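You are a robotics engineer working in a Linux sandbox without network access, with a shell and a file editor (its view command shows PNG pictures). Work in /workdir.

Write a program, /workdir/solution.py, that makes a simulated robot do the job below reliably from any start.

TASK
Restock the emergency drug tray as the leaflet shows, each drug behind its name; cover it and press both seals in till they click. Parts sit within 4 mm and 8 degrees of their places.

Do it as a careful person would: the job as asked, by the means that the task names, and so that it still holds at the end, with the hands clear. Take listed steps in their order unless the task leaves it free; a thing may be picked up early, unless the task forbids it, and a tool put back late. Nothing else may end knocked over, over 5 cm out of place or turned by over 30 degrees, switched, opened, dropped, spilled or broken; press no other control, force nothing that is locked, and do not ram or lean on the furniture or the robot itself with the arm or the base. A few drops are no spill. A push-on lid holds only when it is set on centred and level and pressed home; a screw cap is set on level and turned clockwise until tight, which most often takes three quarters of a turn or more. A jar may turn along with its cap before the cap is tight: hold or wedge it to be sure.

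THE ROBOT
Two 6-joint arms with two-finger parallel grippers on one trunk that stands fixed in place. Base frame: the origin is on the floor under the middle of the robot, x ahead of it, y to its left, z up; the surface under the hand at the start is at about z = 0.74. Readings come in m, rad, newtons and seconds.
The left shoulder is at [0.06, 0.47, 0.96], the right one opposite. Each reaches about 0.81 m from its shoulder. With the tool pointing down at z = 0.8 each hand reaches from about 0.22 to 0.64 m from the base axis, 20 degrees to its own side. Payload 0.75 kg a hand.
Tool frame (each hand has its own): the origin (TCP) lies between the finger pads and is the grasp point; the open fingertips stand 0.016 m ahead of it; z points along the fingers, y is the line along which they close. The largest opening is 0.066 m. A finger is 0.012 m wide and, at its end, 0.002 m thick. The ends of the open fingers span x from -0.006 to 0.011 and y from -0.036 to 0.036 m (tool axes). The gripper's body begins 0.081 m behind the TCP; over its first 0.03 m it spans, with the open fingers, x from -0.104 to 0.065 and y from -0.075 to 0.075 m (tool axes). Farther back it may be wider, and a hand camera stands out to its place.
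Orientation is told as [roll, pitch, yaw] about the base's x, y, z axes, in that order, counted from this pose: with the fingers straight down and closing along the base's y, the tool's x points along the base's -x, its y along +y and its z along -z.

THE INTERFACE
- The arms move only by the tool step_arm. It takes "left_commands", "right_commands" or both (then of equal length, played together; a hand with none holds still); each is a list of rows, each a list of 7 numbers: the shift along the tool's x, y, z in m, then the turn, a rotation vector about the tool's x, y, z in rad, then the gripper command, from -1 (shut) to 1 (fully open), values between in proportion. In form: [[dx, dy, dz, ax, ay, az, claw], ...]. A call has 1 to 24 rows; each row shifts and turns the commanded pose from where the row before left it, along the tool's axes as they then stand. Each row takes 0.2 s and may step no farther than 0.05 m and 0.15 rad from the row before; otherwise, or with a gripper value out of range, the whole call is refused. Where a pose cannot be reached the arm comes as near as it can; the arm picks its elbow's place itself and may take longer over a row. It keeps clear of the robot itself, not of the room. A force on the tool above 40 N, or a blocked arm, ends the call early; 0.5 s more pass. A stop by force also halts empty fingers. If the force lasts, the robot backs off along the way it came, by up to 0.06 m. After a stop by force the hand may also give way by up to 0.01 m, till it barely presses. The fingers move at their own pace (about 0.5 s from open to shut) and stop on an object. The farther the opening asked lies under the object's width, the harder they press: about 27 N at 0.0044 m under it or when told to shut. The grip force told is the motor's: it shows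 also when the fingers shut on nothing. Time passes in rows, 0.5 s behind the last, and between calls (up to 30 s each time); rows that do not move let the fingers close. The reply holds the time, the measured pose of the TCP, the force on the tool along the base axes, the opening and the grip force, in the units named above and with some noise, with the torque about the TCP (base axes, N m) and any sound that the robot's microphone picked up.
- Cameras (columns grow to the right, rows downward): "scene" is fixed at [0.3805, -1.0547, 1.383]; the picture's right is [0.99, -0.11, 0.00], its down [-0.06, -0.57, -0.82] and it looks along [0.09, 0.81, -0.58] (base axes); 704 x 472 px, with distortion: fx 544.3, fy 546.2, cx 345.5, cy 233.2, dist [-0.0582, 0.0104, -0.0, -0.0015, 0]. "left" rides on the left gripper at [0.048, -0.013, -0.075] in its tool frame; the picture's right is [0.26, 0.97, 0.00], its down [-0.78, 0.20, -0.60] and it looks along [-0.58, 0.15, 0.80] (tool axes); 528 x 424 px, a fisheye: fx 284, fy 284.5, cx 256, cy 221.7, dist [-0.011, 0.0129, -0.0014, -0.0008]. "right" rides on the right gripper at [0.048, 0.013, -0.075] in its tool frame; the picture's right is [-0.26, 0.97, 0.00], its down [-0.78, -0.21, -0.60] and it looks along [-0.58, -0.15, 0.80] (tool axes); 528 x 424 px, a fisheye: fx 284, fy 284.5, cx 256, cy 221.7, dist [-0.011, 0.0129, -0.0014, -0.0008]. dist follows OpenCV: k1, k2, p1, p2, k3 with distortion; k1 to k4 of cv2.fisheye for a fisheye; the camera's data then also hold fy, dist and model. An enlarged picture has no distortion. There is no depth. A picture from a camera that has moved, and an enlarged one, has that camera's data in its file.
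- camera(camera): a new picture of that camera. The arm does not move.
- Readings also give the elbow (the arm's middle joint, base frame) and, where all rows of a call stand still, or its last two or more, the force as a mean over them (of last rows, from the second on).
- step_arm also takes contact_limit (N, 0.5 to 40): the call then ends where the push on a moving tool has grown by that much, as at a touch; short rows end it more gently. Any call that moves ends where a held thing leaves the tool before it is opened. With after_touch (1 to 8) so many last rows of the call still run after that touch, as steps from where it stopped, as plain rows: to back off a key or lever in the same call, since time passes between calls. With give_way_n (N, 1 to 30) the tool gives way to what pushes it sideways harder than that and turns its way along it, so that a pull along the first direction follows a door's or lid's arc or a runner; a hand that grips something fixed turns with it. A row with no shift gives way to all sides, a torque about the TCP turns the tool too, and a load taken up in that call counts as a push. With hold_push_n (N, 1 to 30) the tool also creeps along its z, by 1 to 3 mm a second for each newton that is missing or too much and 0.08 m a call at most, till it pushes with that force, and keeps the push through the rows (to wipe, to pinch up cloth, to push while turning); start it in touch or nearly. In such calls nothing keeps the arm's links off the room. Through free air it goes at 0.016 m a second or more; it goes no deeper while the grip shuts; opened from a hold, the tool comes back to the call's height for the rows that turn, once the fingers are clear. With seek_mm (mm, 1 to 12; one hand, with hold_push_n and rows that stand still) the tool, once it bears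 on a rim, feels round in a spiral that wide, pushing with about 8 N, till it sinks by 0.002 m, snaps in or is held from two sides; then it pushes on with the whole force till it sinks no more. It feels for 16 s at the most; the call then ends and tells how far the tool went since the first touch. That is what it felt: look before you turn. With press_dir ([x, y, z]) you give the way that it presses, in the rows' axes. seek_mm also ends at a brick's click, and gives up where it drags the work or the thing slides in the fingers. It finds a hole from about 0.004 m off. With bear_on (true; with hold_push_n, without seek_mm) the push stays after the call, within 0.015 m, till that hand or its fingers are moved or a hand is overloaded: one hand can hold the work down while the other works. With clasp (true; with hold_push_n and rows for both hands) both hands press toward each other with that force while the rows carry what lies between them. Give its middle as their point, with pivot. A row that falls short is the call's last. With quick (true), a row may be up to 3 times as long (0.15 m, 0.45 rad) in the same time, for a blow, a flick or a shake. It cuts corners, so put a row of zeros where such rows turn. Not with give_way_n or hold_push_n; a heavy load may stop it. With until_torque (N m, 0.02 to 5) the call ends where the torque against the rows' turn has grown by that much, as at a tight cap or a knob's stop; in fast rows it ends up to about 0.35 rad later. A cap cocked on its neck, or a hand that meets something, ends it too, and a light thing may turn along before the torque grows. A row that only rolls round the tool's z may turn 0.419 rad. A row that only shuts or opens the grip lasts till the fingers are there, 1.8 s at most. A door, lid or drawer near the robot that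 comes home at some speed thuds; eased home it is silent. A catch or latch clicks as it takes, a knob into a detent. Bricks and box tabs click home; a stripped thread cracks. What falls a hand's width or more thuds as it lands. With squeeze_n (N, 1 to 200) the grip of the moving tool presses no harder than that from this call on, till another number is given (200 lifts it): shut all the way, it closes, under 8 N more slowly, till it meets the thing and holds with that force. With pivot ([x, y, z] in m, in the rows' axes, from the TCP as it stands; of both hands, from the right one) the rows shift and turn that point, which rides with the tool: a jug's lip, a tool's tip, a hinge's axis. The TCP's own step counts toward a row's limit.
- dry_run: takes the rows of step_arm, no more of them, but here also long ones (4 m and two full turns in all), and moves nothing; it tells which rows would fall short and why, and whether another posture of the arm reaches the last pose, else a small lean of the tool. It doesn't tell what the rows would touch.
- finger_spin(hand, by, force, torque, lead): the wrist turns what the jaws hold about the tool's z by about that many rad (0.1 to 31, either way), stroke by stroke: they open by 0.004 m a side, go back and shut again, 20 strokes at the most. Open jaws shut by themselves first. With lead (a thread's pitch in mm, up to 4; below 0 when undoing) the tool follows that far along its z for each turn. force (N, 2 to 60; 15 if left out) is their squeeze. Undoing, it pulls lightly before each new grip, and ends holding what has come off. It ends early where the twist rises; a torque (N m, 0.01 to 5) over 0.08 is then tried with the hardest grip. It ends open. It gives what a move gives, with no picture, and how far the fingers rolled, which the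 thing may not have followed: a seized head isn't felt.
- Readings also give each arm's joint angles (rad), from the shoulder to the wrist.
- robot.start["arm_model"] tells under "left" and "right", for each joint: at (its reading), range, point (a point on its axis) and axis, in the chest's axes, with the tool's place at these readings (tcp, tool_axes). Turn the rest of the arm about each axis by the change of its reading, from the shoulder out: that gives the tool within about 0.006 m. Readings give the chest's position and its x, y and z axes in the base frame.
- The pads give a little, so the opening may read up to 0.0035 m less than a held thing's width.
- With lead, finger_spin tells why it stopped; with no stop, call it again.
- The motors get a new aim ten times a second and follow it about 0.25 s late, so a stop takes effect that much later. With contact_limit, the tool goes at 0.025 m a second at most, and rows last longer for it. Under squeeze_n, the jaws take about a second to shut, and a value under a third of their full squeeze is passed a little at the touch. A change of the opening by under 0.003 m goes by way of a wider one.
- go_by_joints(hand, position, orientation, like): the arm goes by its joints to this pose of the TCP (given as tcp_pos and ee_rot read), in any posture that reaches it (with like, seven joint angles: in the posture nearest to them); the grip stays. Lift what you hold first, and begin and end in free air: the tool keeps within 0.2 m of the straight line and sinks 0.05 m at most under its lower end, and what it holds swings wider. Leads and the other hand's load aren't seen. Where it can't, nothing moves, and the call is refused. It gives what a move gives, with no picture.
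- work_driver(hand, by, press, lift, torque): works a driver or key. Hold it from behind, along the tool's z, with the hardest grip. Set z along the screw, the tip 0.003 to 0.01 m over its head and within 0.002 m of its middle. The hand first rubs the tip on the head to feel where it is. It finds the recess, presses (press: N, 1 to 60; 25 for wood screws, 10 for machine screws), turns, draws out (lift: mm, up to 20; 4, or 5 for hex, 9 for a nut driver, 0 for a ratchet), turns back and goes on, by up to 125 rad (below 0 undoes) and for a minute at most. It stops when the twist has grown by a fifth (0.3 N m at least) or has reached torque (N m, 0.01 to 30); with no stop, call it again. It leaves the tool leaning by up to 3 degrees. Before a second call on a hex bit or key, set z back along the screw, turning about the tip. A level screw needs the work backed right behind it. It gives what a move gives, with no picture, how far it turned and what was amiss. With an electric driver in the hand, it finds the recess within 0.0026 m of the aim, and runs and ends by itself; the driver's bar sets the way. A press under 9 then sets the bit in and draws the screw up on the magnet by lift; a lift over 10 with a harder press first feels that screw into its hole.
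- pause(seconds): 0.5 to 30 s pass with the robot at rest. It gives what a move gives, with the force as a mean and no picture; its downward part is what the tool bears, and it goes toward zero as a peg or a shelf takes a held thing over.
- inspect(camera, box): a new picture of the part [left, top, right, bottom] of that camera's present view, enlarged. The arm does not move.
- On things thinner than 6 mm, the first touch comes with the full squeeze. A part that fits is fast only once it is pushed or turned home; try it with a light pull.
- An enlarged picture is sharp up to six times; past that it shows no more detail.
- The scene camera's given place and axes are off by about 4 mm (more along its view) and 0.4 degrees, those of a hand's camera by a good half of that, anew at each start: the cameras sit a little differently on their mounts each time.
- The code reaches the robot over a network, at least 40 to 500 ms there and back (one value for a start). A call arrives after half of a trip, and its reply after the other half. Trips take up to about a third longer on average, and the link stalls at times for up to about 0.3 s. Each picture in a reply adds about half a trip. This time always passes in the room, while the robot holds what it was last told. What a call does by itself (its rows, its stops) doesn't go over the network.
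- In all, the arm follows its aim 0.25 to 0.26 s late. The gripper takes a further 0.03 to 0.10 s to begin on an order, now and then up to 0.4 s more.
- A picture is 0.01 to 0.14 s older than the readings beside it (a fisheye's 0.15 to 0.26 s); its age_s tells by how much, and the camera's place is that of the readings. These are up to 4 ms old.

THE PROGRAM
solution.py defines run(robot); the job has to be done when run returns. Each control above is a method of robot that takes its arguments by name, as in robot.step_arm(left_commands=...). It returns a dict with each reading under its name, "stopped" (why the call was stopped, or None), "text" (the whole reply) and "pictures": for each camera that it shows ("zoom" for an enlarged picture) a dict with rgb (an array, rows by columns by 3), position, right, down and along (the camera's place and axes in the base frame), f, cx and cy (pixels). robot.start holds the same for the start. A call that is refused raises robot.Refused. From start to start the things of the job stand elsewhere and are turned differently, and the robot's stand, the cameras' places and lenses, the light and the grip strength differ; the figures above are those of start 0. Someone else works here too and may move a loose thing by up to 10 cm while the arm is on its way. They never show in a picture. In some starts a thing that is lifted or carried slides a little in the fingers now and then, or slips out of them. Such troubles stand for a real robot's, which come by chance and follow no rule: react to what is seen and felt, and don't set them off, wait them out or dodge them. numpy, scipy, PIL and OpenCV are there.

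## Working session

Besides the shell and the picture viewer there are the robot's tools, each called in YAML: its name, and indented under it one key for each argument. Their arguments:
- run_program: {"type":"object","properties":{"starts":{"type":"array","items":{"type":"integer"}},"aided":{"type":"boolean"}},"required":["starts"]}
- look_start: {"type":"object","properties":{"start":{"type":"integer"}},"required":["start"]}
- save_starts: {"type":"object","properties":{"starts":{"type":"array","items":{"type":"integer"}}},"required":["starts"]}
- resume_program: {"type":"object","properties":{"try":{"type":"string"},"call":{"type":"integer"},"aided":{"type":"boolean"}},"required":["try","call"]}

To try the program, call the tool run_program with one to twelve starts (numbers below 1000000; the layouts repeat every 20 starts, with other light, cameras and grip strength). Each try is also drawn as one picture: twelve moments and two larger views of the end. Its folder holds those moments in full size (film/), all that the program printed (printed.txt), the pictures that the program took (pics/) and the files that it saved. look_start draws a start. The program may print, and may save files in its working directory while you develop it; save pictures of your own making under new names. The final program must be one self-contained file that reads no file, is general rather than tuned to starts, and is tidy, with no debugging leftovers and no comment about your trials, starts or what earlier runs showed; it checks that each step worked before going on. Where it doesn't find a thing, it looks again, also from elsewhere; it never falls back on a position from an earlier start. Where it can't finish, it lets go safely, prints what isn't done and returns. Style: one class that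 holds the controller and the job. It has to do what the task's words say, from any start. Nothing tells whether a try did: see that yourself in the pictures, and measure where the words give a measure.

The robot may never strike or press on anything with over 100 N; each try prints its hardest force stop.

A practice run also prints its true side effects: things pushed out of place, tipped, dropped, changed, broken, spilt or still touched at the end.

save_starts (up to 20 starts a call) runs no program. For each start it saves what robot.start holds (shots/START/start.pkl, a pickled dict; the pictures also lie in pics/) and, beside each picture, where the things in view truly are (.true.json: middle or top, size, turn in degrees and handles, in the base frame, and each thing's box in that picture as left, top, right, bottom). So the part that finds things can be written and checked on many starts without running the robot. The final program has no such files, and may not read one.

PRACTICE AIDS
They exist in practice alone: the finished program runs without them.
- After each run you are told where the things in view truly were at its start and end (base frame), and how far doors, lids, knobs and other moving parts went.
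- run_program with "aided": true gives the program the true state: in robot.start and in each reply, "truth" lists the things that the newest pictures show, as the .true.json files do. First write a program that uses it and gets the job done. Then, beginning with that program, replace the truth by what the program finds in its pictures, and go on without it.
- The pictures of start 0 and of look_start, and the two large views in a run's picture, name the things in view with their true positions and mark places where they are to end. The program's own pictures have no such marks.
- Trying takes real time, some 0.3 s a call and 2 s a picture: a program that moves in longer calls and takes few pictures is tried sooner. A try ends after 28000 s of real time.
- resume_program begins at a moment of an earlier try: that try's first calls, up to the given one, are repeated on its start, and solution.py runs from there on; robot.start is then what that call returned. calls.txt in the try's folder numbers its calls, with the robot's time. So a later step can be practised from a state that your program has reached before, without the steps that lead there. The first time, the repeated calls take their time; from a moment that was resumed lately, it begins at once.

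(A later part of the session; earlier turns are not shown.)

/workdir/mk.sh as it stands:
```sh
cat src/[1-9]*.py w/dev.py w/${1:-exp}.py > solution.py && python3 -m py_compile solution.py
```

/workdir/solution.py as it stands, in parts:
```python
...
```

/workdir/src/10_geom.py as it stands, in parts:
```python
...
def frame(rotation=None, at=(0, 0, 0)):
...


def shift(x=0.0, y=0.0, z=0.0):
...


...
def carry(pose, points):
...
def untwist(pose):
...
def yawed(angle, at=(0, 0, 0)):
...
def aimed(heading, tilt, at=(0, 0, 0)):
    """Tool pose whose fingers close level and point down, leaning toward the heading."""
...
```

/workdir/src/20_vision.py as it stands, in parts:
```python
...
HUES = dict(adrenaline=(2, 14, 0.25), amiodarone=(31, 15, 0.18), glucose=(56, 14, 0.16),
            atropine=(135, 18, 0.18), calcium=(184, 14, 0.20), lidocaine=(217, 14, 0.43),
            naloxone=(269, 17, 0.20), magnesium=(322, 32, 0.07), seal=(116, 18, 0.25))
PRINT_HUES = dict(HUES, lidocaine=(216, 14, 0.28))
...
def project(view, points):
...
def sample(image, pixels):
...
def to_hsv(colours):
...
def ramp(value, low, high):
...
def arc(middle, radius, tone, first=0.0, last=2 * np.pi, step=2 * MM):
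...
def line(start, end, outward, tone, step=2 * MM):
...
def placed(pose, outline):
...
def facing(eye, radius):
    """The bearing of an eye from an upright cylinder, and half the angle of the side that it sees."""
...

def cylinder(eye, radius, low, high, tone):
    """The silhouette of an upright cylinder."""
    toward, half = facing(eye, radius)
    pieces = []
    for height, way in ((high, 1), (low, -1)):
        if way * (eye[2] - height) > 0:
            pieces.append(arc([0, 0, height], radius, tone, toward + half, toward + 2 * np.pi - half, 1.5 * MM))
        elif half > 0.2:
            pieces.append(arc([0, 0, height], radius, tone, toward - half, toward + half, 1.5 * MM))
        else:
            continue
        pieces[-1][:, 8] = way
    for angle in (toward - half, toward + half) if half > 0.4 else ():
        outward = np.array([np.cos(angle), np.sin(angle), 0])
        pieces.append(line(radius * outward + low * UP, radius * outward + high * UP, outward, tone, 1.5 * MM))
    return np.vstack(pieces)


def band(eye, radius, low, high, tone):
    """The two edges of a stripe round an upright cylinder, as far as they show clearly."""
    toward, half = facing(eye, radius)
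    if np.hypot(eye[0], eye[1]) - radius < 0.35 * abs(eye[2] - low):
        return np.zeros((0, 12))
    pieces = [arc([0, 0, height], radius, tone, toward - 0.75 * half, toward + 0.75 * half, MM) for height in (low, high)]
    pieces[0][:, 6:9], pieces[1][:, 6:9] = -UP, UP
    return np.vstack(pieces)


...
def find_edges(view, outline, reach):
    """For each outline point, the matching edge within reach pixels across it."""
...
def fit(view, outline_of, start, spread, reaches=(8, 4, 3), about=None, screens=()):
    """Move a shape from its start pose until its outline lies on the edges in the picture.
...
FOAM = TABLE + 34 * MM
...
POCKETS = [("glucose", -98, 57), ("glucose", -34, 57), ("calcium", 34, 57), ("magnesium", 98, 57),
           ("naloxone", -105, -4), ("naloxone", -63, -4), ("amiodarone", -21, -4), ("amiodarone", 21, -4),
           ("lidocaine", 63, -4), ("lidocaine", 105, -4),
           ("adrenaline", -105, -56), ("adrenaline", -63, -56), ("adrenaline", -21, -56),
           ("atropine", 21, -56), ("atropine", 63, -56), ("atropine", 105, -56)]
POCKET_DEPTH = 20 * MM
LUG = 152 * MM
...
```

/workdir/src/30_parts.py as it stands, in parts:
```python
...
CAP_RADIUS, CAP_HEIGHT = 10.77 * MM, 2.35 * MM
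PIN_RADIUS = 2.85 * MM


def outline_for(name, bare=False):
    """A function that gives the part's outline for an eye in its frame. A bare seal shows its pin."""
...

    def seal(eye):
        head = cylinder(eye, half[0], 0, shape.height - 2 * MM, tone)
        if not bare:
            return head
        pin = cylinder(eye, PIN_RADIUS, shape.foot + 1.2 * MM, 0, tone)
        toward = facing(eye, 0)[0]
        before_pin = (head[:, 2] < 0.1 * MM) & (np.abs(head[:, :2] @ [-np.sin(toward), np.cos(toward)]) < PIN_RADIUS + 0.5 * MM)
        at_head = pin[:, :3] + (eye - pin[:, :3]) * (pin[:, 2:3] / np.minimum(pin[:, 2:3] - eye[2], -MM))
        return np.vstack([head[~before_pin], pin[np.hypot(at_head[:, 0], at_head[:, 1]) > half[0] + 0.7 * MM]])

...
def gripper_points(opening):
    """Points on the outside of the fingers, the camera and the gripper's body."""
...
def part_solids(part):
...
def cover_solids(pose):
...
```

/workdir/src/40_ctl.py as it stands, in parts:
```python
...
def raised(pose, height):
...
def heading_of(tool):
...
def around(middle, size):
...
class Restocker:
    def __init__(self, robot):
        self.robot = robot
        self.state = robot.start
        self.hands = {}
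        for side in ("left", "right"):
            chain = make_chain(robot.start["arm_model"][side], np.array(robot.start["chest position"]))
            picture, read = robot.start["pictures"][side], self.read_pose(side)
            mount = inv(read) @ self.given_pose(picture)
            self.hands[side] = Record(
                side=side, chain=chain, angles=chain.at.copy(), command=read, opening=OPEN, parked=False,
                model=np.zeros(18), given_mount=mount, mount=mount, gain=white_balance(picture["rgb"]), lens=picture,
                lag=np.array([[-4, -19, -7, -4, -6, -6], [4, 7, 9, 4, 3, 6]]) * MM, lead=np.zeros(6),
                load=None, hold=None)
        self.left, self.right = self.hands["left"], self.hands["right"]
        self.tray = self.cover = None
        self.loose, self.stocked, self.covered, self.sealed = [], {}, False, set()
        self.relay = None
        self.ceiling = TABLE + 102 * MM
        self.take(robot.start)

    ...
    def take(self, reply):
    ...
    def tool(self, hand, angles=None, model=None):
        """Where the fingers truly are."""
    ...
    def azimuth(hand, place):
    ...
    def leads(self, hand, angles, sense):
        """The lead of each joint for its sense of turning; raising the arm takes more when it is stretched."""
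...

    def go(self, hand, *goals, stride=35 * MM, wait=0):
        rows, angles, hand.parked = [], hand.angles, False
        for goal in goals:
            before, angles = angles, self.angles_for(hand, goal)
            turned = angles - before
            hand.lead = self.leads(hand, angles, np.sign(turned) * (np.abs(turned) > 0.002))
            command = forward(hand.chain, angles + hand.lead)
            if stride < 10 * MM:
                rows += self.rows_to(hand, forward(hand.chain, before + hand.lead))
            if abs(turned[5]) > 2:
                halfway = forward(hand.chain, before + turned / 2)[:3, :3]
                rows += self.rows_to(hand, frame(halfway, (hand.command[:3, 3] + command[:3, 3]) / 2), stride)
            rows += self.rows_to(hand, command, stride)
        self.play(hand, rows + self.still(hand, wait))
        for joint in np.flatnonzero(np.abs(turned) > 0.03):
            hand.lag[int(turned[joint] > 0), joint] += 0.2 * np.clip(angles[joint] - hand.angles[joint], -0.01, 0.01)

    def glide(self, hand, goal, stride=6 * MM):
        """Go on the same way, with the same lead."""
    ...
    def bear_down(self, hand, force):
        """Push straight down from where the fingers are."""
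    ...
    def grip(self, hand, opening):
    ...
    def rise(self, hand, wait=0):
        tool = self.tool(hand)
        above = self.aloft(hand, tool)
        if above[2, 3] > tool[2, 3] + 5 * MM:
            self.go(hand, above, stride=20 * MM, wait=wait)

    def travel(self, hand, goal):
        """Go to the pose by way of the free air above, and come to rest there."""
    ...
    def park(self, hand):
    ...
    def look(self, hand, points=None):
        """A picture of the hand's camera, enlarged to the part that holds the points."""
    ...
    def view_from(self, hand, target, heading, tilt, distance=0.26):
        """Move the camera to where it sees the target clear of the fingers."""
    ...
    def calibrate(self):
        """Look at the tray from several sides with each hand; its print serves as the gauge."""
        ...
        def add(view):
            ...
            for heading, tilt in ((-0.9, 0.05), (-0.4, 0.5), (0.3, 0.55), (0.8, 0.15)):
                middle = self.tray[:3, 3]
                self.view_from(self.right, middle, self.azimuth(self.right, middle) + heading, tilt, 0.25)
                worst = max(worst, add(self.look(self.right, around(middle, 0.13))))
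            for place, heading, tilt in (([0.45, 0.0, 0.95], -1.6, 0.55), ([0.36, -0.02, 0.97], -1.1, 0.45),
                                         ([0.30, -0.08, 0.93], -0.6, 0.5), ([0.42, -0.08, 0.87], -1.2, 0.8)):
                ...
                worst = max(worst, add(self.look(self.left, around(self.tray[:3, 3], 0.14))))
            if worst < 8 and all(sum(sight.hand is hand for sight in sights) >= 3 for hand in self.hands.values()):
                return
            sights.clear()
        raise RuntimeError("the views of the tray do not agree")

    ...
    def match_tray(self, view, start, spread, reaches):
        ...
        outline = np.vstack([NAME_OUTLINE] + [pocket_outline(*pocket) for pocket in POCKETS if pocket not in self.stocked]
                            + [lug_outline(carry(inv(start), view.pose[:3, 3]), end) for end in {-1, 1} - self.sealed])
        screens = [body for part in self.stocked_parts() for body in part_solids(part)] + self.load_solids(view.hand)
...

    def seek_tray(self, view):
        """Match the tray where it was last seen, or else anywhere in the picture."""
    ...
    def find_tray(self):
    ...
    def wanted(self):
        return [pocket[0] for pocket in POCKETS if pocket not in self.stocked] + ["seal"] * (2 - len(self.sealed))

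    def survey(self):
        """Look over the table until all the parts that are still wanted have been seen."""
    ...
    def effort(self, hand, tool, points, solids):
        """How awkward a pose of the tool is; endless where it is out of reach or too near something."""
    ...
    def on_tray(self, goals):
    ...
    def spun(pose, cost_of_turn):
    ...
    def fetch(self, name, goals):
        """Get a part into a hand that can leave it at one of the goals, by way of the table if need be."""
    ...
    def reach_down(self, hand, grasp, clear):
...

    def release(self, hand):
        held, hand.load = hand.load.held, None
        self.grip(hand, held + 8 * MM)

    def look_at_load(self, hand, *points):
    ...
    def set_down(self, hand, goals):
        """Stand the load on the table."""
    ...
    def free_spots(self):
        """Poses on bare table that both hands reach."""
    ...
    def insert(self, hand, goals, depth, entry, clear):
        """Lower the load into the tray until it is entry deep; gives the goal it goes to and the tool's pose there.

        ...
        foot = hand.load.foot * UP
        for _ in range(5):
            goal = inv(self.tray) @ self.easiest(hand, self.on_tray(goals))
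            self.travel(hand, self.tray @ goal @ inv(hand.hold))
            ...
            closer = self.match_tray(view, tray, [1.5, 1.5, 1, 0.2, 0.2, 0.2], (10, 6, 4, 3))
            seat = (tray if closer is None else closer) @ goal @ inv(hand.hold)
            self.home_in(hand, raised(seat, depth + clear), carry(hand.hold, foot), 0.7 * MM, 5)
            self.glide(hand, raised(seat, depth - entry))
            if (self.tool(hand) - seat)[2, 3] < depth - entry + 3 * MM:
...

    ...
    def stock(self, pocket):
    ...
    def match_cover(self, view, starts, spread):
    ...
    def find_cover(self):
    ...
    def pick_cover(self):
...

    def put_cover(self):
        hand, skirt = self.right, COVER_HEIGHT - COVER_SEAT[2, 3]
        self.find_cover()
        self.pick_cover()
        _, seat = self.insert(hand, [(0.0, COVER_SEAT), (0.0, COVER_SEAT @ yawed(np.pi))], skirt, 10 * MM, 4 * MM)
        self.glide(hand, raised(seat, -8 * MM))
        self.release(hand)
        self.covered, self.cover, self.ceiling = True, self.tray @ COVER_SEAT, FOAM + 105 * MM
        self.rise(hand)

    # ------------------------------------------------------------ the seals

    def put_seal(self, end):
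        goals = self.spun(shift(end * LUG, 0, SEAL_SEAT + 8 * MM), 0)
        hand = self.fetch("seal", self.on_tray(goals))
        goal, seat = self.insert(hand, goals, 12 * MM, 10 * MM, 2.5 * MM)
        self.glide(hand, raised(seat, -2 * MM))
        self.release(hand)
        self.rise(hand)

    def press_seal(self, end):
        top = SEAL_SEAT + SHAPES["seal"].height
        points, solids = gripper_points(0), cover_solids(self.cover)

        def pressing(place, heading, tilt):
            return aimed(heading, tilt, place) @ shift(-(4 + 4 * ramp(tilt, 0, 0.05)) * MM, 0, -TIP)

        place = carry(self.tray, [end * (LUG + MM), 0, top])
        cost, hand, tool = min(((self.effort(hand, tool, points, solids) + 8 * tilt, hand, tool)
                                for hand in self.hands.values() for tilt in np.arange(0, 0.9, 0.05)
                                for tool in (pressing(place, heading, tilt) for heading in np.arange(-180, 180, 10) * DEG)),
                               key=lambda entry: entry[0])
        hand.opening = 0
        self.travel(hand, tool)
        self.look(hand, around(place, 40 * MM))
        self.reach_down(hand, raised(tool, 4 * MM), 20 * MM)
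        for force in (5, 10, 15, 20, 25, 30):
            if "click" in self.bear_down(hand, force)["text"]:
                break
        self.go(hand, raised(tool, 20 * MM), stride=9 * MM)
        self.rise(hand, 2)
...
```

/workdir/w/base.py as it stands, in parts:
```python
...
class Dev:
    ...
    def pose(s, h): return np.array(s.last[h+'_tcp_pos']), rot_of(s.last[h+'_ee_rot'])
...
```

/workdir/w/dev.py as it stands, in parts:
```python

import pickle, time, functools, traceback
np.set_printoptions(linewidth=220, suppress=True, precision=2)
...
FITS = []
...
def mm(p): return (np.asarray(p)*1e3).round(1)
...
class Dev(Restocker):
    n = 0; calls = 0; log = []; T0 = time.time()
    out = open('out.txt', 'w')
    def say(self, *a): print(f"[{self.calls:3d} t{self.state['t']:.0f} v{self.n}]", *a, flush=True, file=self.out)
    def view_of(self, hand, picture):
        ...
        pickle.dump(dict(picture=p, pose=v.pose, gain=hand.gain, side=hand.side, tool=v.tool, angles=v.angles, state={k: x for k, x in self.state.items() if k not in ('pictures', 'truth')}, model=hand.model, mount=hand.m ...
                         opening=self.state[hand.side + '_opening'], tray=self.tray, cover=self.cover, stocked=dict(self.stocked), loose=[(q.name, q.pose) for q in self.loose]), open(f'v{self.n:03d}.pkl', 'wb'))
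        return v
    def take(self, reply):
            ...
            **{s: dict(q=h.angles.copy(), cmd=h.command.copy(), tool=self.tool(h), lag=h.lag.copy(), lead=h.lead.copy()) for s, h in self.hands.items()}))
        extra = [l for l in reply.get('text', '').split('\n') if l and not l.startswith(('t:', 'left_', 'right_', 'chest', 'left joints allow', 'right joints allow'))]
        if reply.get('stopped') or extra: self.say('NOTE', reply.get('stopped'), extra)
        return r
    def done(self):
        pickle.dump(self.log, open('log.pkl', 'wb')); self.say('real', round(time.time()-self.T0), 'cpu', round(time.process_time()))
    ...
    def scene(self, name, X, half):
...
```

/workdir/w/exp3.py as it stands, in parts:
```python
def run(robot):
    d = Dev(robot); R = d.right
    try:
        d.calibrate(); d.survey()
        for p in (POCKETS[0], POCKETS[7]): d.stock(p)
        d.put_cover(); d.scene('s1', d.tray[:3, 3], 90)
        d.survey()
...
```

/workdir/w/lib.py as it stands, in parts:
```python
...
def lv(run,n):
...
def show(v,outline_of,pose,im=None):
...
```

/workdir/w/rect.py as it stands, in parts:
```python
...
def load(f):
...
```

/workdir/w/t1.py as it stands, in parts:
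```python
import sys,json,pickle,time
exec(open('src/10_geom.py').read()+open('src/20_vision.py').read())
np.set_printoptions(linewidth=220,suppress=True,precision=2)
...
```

View /workdir/w/a.png

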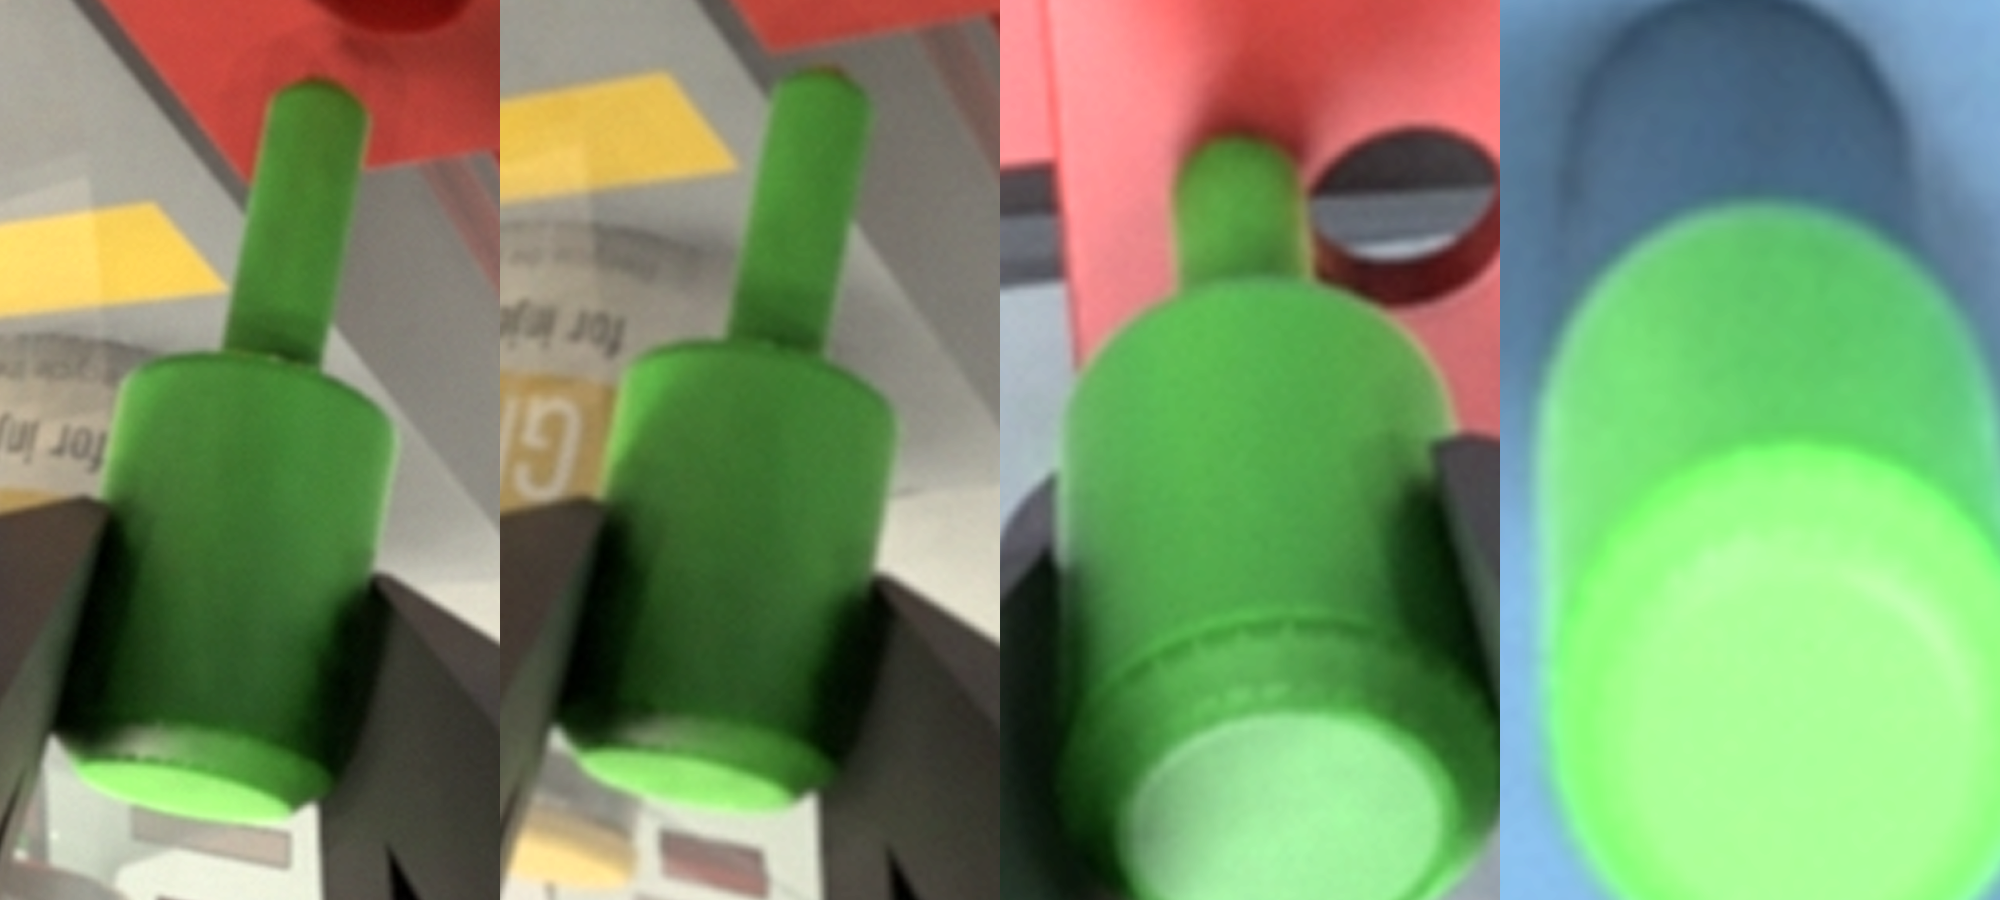

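```bash
cd /workdir; python3 - <<'E'
import re
s=open('src/20_vision.py').read()
a=s.index('def cylinder('); b=s.index('def band(')
s=s[:a]+'''def cylinder(eye, radius, low, high, tone, bevels=(0, 0)):
    """The silhouette of an upright cylinder, whose lower and upper rims may be bevelled."""
    toward, half = facing(eye, radius)
    pieces = []
    for height, way, bevel in ((low, -1, bevels[0]), (high, 1, bevels[1])):
        shows_end = way * (eye[2] - height) > 0
        if shows_end or half > 0.2:
            first, last = (half, 2 * np.pi - half) if shows_end else (-half, half)
            rim = arc([0, 0, height], radius, tone, toward + first, toward + last, 1.5 * MM)
            shows_bevel = ((rim[:, 6:9] + way * UP) * (eye - rim[:, :3])).sum(1, keepdims=True) > 0
            rim[:, :3] -= bevel * np.where(shows_bevel == shows_end, way * UP, rim[:, 6:9])
            rim[:, 8] = way
            pieces.append(rim)
    for angle in (toward - half, toward + half) if half > 0.4 else ():
        outward = np.array([np.cos(angle), np.sin(angle), 0])
        ends = radius * outward + np.outer([low + bevels[0], high - bevels[1]], UP)
        pieces.append(line(*ends, outward, tone, 1.5 * MM))
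    return np.vstack(pieces)


'''+s[b:]
open('src/20_vision.py','w').write(s)
s=open('src/30_parts.py').read()
s=s.replace("head = cylinder(eye, half[0], 0, shape.height - 2 * MM, tone)","head = cylinder(eye, half[0], 0, shape.height, tone, (0, 2 * MM))")
s=s.replace("pin = cylinder(eye, PIN_RADIUS, shape.foot + 1.2 * MM, 0, tone)","pin = cylinder(eye, PIN_RADIUS, shape.foot, 0, tone, (1.3 * MM, 0))")
open('src/30_parts.py','w').write(s)
E
cat > w/sd.py <<'E'
exec(open('w/lib.py').read())
T=HUES['seal']
def seal(eye,r,h,b,rp,l,pb):
    head=cylinder(eye,r,0,h,T,(0,b)); pin=cylinder(eye,rp,-l,0,T,(pb,0))
    return head,pin
V=[(lv('014_start0',1),lv('012_start0',26).hold),(lv('012_start0',26),None),(lv('012_start0',25),None),(lv('012_start1',25),None),(lv('012_start1',26),None)]
ims=[]
for v,hold in V:
    P0=v.tool@(v.hold if hold is None else hold)
    p0=np.array([8,22,2,2.9,20,1.3])*MM
    base=fit(v,outline_for('seal',True),P0,[5,5,5,5,5,.01],(10,6,4,3,3)); P=base.pose
    print('fit',base.count,round(base.share,2),untwist(inv(P0)@P)[:3]*1e3,'in hand',carry(inv(v.tool)@P,[0,0,.014])*1e3)
    eye=carry(inv(P),v.pose[:3,3]); o=outline_for('seal',True)(eye); t,n,g,vis=find_edges(v,placed(P,o),3)
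    r=((t-project(v,carry(P,o[:,:3])))*n).sum(1)/v.focal[0]*np.linalg.norm(eye-o[:,:3],axis=1)*1e3
    for nm,m in dict(top=(o[:,2]>.019)&(o[:,8]>0),side=(o[:,2]>0)&(o[:,8]==0),bot=(abs(o[:,2])<1e-4)&(o[:,8]<0),pin=(o[:,2]<0)&(o[:,8]==0),tip=(o[:,2]<-.018)&(o[:,8]<0)).items():
        print('   ',nm,(m&g).sum(),m.sum(),np.round(np.median(r[m&g]),2) if (m&g).any() else None,end=';')
    print()
    im=show(v,outline_for('seal',True),P); c=project(v,carry(P,[0,0,.002])); h=110
    ims.append(cv2.warpAffine(im,np.array([[350/h,0,200-c[0]*350/h],[0,350/h,350-c[1]*350/h]]),(400,700),flags=cv2.INTER_CUBIC))
cv2.imwrite('w/a.png',np.hstack(ims))
E
python3 w/sd.py
```

```text
fit 53 0.85 [ 0.1   4.33 -1.65] in hand [ 2.61  0.33 14.17]
    top 15 17 0.02;    side 9 26 -0.13;    bot 10 10 -0.01;    pin 17 18 0.05;    tip 1 10 0.08;
fit 65 0.98 [ 0.03  3.23 -2.11] in hand [ 3.16  0.27 14.28]
    top 15 17 0.02;    side 11 26 -0.0;    bot 10 10 -0.0;    pin 20 20 -0.04;    tip 10 10 0.0;
fit 62 0.94 [-0.01  1.14  0.01] in hand [ 3.06  0.23 14.31]
    top 12 17 0.02;    side 11 26 0.02;    bot 9 10 -0.05;    pin 20 20 -0.05;    tip 10 10 0.01;
fit 54 0.93 [ 0.39 -0.08 -0.61] in hand [ 2.48 -0.26 14.26]
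    top 14 17 0.03;    side 11 26 -0.06;    bot 10 10 -0.02;    pin 10 10 0.01;    tip 10 10 -0.03;
fit 31 0.66 [-0.71  0.74  1.  ] in hand [ 2.5  -0.13 12.87]
    top 13 17 -0.0;    side 5 26 0.28;    bot 9 10 -0.02;    pin 4 8 -0.25;    tip 2 10 0.01;
```

View /workdir/w/a.png

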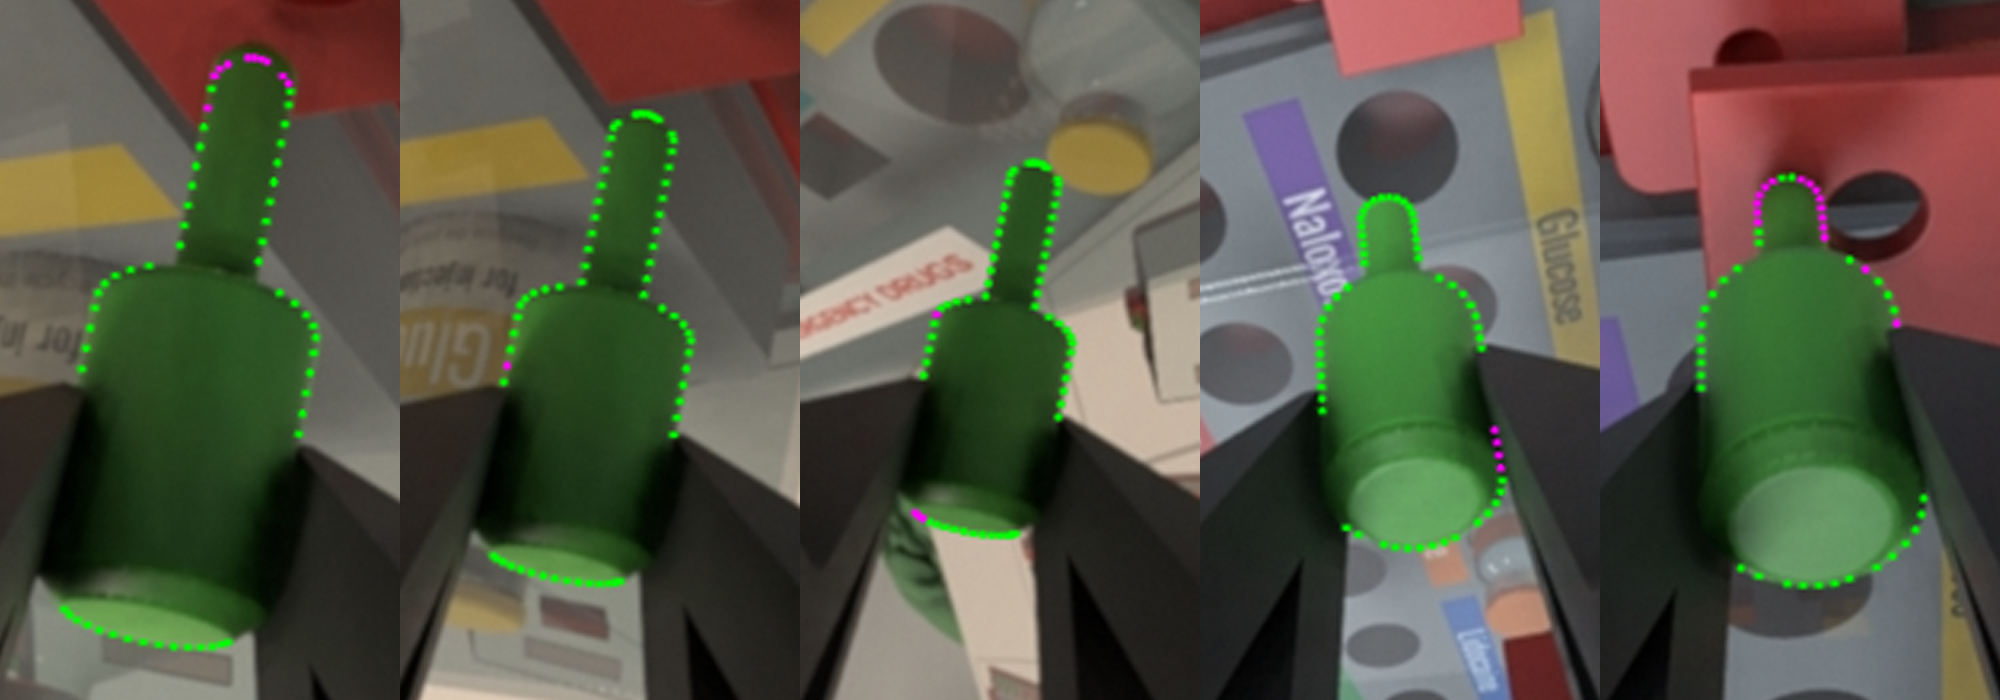

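```bash
cd /workdir; python3 - <<'E'
s=open('src/30_parts.py').read()
s=s.replace('''    def seal(eye):
        head = cylinder(eye, half[0], 0, shape.height, tone, (0, 2 * MM))''','''    def seal(eye):
        head = cylinder(eye, half[0], 0, shape.height, ANY_GREEN, (0, 2 * MM))''')
s=s.replace("pin = cylinder(eye, PIN_RADIUS, shape.foot, 0, tone, (1.3 * MM, 0))","pin = cylinder(eye, PIN_RADIUS, shape.foot, 0, ANY_GREEN, (1.3 * MM, 0))")
s=s.replace("PIN_RADIUS = 2.85 * MM\n","PIN_RADIUS = 2.85 * MM\nANY_GREEN = (105, 42, 0.25)\n")
open('src/30_parts.py','w').write(s)
E
python3 w/sd.py
python3 - <<'E'
exec(open('/workdir/w/lib.py').read())
v=lv('014_start0',1); P=v.tool@lv('012_start0',26).hold; P=fit(v,outline_for('seal',True),P,[5,5,5,5,5,.01],(10,6,4,3,3)).pose
a,b=project(v,carry(P,[[0,0,-.017],[0,0,-.023]]))
pts=a+(b-a)*np.linspace(0,1,20)[:,None]; c=sample(v.image,pts[None]); print(np.c_[c[0],to_hsv(c)[0]])
E
```

```text
fit 63 0.98 [ 0.09  3.46 -1.53] in hand [ 2.59  0.28 14.03]
    top 15 17 -0.01;    side 9 26 -0.19;    bot 10 10 -0.0;    pin 20 20 0.01;    tip 10 10 -0.0;
fit 64 0.97 [ 0.08  3.05 -2.  ] in hand [ 3.21  0.13 14.08]
    top 15 17 -0.02;    side 10 26 0.11;    bot 10 10 -0.01;    pin 20 20 -0.05;    tip 10 10 0.0;
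fit 62 0.94 [-0.01  1.14  0.01] in hand [ 3.06  0.23 14.31]
    top 12 17 0.02;    side 11 26 0.02;    bot 9 10 -0.05;    pin 20 20 -0.05;    tip 10 10 0.01;
fit 54 0.93 [ 0.39 -0.08 -0.61] in hand [ 2.48 -0.26 14.26]
    top 14 17 0.03;    side 11 26 -0.06;    bot 10 10 -0.02;    pin 10 10 0.01;    tip 10 10 -0.03;
fit 45 0.96 [-0.7   0.75  0.96] in hand [ 2.46 -0.12 12.92]
    top 13 17 -0.01;    side 6 26 0.25;    bot 10 10 -0.04;    pin 8 8 -0.05;    tip 10 10 0.0;
[[ 44.32  71.97  28.06  97.79   0.61  71.97]
 [ 45.01  71.76  28.2   96.84   0.61  71.76]
 [ 45.02  71.43  27.82  96.33   0.61  71.43]
 [ 44.89  70.92  26.76  95.37   0.62  70.92]
 [ 45.2   71.2   26.77  95.11   0.62  71.2 ]
 [ 45.58  71.4   27.12  94.99   0.62  71.4 ]
 [ 46.12  70.97  27.32  94.16   0.62  70.97]
 [ 46.11  70.1   27.2   93.55   0.61  70.1 ]
 [ 45.22  68.57  25.92  92.85   0.62  68.57]
 [ 44.82  66.74  24.78  91.35   0.63  66.74]
 [ 44.15  61.92  22.59  87.11   0.64  61.92]
 [ 46.18  52.33  18.33  70.87   0.65  52.33]
 [ 58.86  44.36  18.85  38.26   0.68  58.86]
 [ 80.36  41.63  26.06  17.21   0.68  80.36]
 [ 98.74  41.38  33.62   7.15   0.66  98.74]
 [106.99  40.75  36.92   3.28   0.65 106.99]
 [109.41  40.65  37.69   2.48   0.66 109.41]
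 [108.82  40.02  37.03   2.5    0.66 108.82]
 [106.44  38.57  35.53   2.57   0.67 106.44]
 [104.63  37.69  34.46   2.76   0.67 104.63]]
```

```bash
cd /workdir; python3 - <<'E'
s=open('src/20_vision.py').read()
s=s.replace("seal=(116, 18, 0.25))","seal=(112, 21, 0.25))")
open('src/20_vision.py','w').write(s)
s=open('src/40_ctl.py').read()
def rep(a,b):
    global s
    assert s.count(a)==1,(s.count(a),a)
    s=s.replace(a,b)
rep('''        self.loose, self.stocked, self.covered, self.sealed = [], {}, False, set()
        self.relay = None
''','''        self.calibrated = self.covered = False
        self.loose, self.stocked, self.pinned, self.sealed = [], {}, set(), set()
        self.relay = None
''')
rep('''    def go(self, hand, *goals, stride=35 * MM, wait=0):''','''    def go(self, hand, *goals, stride=35 * MM, wait=0, straight=False):
        """Go through the poses. To start straight, the joints first take up their new leads.\"""\"'''.replace('\\"""\\"','"""').replace('""""','"""'))
rep("            if stride < 10 * MM:\n","            if straight or stride < 10 * MM:\n")
rep("self.go(hand, above, stride=20 * MM, wait=wait)","self.go(hand, above, stride=20 * MM, wait=wait, straight=True)")
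rep('''            if worst < 8 and all(sum(sight.hand is hand for sight in sights) >= 3 for hand in self.hands.values()):
                return
''','''            if worst < 8 and all(sum(sight.hand is hand for sight in sights) >= 3 for hand in self.hands.values()):
                self.calibrated = True
                return
''')
rep("for end in {-1, 1} - self.sealed])","for end in {-1, 1} - self.pinned])")
rep('["seal"] * (2 - len(self.sealed))','["seal"] * (2 - len(self.pinned))')
rep('''    def release(self, hand):
        held, hand.load = hand.load.held, None
        self.grip(hand, held + 8 * MM)
''','''    def release(self, hand, room=8 * MM):
        held, hand.load = hand.load.held, None
        self.grip(hand, held + room)
''')
rep('''        for _ in range(5):
            goal = inv(self.tray) @ self.easiest''','''        for offset in np.array([0, -1.5, 1.5, 0, -3, 3]) * MM:
            goal = inv(self.tray) @ self.easiest''')
rep('''            seat = (tray if closer is None else closer) @ goal @ inv(hand.hold)
''','''            seat = (tray if closer is None else closer) @ goal @ inv(hand.hold)
            seat = frame(at=yawed(heading_of(seat))[:3, 0] * offset) @ seat
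''')
a=s.index('    def put_cover(self):')
s=s[:a]+'''    def put_cover(self):
        hand, skirt = self.right, COVER_HEIGHT - COVER_SEAT[2, 3]
        self.find_cover()
        self.pick_cover()
        _, seat = self.insert(hand, [(0.0, COVER_SEAT), (0.0, COVER_SEAT @ yawed(np.pi))], skirt, 10 * MM, 4 * MM)
        self.glide(hand, raised(seat, -3 * MM))
        self.release(hand, 45 * MM)
        self.cover, self.ceiling = self.tray @ COVER_SEAT, FOAM + 105 * MM
        self.go(hand, raised(seat, 60 * MM), stride=20 * MM, straight=True)
        if not self.cover_sits():
            raise RuntimeError("the cover does not sit on the tray")

    def cover_sits(self):
        self.covered = True
        self.view_from(self.right, carry(self.tray, COVER_SEAT[:3, 3]), self.azimuth(self.right, self.tray[:3, 3]), 0.1, 0.24)
        view = self.look(self.right, around(carry(self.tray, COVER_SEAT[:3, 3]), 0.16))
        tray = self.seek_tray(view)
        cover = None if tray is None else self.match_cover(view, [tray @ COVER_SEAT], [6, 6, 10, 3, 3, 3])
        self.covered = cover is not None and np.abs(
            carry(inv(tray @ COVER_SEAT) @ cover, around([0, 0, 0], 0.1)) - around([0, 0, 0], 0.1)).max() < 4.5 * MM
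        return self.covered

    # ------------------------------------------------------------ the seals

    def put_seal(self, end):
        goals = self.spun(shift(end * LUG, 0, SEAL_SEAT + 8 * MM), 0)
        hand = self.fetch("seal", self.on_tray(goals))
        goal, seat = self.insert(hand, goals, 12 * MM, 10 * MM, 2.5 * MM)
        self.glide(hand, raised(seat, -2 * MM))
        self.release(hand, 10 * MM)
        self.pinned.add(end)
        self.rise(hand)

    def press_seal(self, end):
        top = SEAL_SEAT + SHAPES["seal"].height
        points, solids = gripper_points(0), cover_solids(self.cover)

        def pressing(place, heading, tilt):
            return aimed(heading, tilt, place) @ shift(-(4 + 4 * ramp(tilt, 0, 0.05)) * MM, 0, -TIP)

        place = carry(self.tray, [end * (LUG + MM), 0, top])
        cost, hand, tool = min(((self.effort(hand, tool, points, solids) + 8 * tilt, hand, tool)
                                for hand in self.hands.values() for tilt in np.arange(0, 0.9, 0.05)
                                for tool in (pressing(place, heading, tilt) for heading in np.arange(-180, 180, 10) * DEG)),
                               key=lambda entry: entry[0])
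        hand.opening = 0
        self.travel(hand, tool)
        self.look(hand, around(place, 40 * MM))
        self.reach_down(hand, raised(tool, 4 * MM), 20 * MM)
        for force in (5, 10, 15, 20, 25, 30):
            if "click" in self.bear_down(hand, force)["text"]:
                break
        self.go(hand, raised(tool, 20 * MM), stride=9 * MM)
        self.rise(hand, 2)
        self.look(hand, around(place, 40 * MM))
        self.sealed.add(end)

    # ------------------------------------------------------------ the job

    def check_tray(self):
        """See which pockets hold their drug, seated."""
        self.view_from(self.right, self.tray[:3, 3], self.azimuth(self.right, self.tray[:3, 3]), 0.1, 0.27)
        view = self.look(self.right, around(self.tray[:3, 3], 0.14))
        tray = self.seek_tray(view)
        if tray is None:
            self.find_tray()
            raise RuntimeError("the tray is no longer where it was")
        slots = {pocket: shift(pocket[1] * MM, pocket[2] * MM, -POCKET_DEPTH) for pocket in POCKETS}
        solids = {pocket: part_solids(Record(name=pocket[0], pose=tray @ slots[pocket])) for pocket in self.stocked}
        self.stocked = {pocket: slot for pocket, slot in slots.items() if self.sits(
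            view, pocket[0], tray @ slot, [body for other in solids if other != pocket for body in solids[other]])}

    def sits(self, view, name, pose, screens):
        found = fit(view, outline_for(name), pose, [1, 1, 1, 2, 2, 0.01 if SHAPES[name].is_round else 2], (8, 5, 3),
                    screens=screens)
        return found.share > 0.5 and found.strain < 3

    def free_hands(self):
        for hand in self.hands.values():
            if hand.load and hand.load.name == "cover":
                self.set_down(hand, [(0.0, self.cover_rest)])
            elif hand.load:
                self.rise(hand)
                self.set_down(hand, self.free_spots())

    def work(self):
        """Take the job on from wherever it stands."""
        self.free_hands()
        if not self.calibrated:
            self.calibrate()
        elif not self.covered:
            self.check_tray()
        self.survey()
        if not self.covered:
            for pocket in POCKETS:
                if pocket not in self.stocked:
                    self.stock(pocket)
            self.check_tray()
            if len(self.stocked) < len(POCKETS):
                raise RuntimeError("not every drug sits in its pocket")
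            self.put_cover()
        for end in (-1, 1):
            if end not in self.pinned:
                self.put_seal(end)
            if end not in self.sealed:
                self.press_seal(end)

    def run(self):
        for _ in range(4):
            try:
                self.work()
                break
            except (RuntimeError, self.robot.Refused) as trouble:
                self.report(trouble)
        for hand in self.hands.values():
            self.park(hand)

    def report(self, trouble):
        print("Trouble:", trouble)
'''
open('src/40_ctl.py','w').write(s)

d=open('w/dev.py').read()
d=d.replace('''        extra = [l for''','''        self.log[-1]['snap'] = self.snap()
        extra = [l for''')
d=d.replace('''    def done(self):''','''    def snap(self):
        def hand(h):
            o = {k: v for k, v in vars(h).items() if k not in ('chain', 'lens', 'load')}
            o['load'] = h.load and {k: v for k, v in vars(h.load).items() if k != 'outline_of'}
            return o
        return pickle.dumps(dict({k: v for k, v in vars(self).items() if k not in ('robot', 'state', 'hands', 'left', 'right', 'relay')}, hands={s: hand(h) for s, h in self.hands.items()}))
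    def report(self, trouble):
        self.say('TROUBLE', trouble, '|', ' '.join(f.name for f in traceback.extract_tb(trouble.__traceback__) if f.lineno < DEV0)); self.scene(f'tr{self.calls}', [.47, -.15, .76], 150)
        pickle.dump(self.log, open('log.pkl', 'wb'))
    def sits(self, view, name, pose, screens):
        r = super().sits(view, name, pose, screens); f = FITS[-1]; self.sit.append(f'{name[:2]}{f.share:.2f}/{f.strain:.1f}' + '!' * (not r)); return r
    def check_tray(self):
        self.sit = []; super().check_tray(); self.say('check', *self.sit)
    def cover_sits(self):
        r = super().cover_sits(); self.say('cover sits', r, mm(carry(inv(self.tray), FITS[-1].pose[:3, 3]))); return r
    def done(self):''')
d=d.replace("import pickle, time, functools, traceback","import pickle, time, functools, traceback, sys\nDEV0 = sys._getframe().f_lineno")
d+='''def begin(robot):
    if 'BLOB' not in globals():
        st = dict(robot.start); st.pop('truth', None); pickle.dump(st, open('start.pkl', 'wb'))
        return Dev(robot)
    import base64, zlib
    S = pickle.loads(zlib.decompress(base64.b64decode(BLOB))); now = robot.start
    class Rb:
        start = S['start']
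        def __getattr__(s, k): return getattr(robot, k)
    pickle.dump(S['start'], open('start.pkl', 'wb'))
    d = Dev(Rb()); snap = pickle.loads(S['snap'])
    for s, h in snap.pop('hands').items():
        vars(d.hands[s]).update(h)
        if h['load']: d.hands[s].load = Record(**h['load'], outline_of=cover_outline if h['load']['name'] == 'cover' else outline_for(h['load']['name'], True))
    vars(d).update(snap); d.calls -= 1; d.take(dict(now)); return d
'''
open('w/dev.py','w').write(d)
open('w/full.py','w').write('''def run(robot):
    d = begin(robot)
    try: d.run()
    except Exception: traceback.print_exc(file=d.out)
    finally: d.done()
''')
E
grep -n "To start straight" -A2 src/40_ctl.py; sh mk.sh full; nproc; free -g | head -2; df -h /workdir | tail -1; du -sh runs
```

```text
142:        """Go through the poses. To start straight, the joints first take up their new leads."""
143-        rows, angles, hand.parked = [], hand.angles, False
144-        for goal in goals:
2
               total        used        free      shared  buff/cache   available
Mem:               3           0           3           0           0           3
/dev/vda        252G  1.8G   80G   3% /
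375M	runs
```

```bash
cd /workdir; python3 - <<'E'
d=open('w/dev.py').read()
d=d.replace('''    if 'BLOB' not in globals():''','''    real = robot
    class Spy:
        start = real.start
        def __getattr__(s, k):
            f = getattr(real, k)
            if k not in ('camera', 'inspect'): return f
            def g(**a):
                r = f(**a); Dev.truth = r.get('truth'); return r
            return g
    robot = Spy()
    if 'BLOB' not in globals():''')
d=d.replace("n = 0; calls = 0;","n = 0; calls = 0; truth = None;")
d=d.replace("opening=self.state[hand.side + '_opening'],","opening=self.state[hand.side + '_opening'], truth=Dev.truth,")
open('w/dev.py','w').write(d)
E
sh mk.sh full
```

```text
(no output)
```

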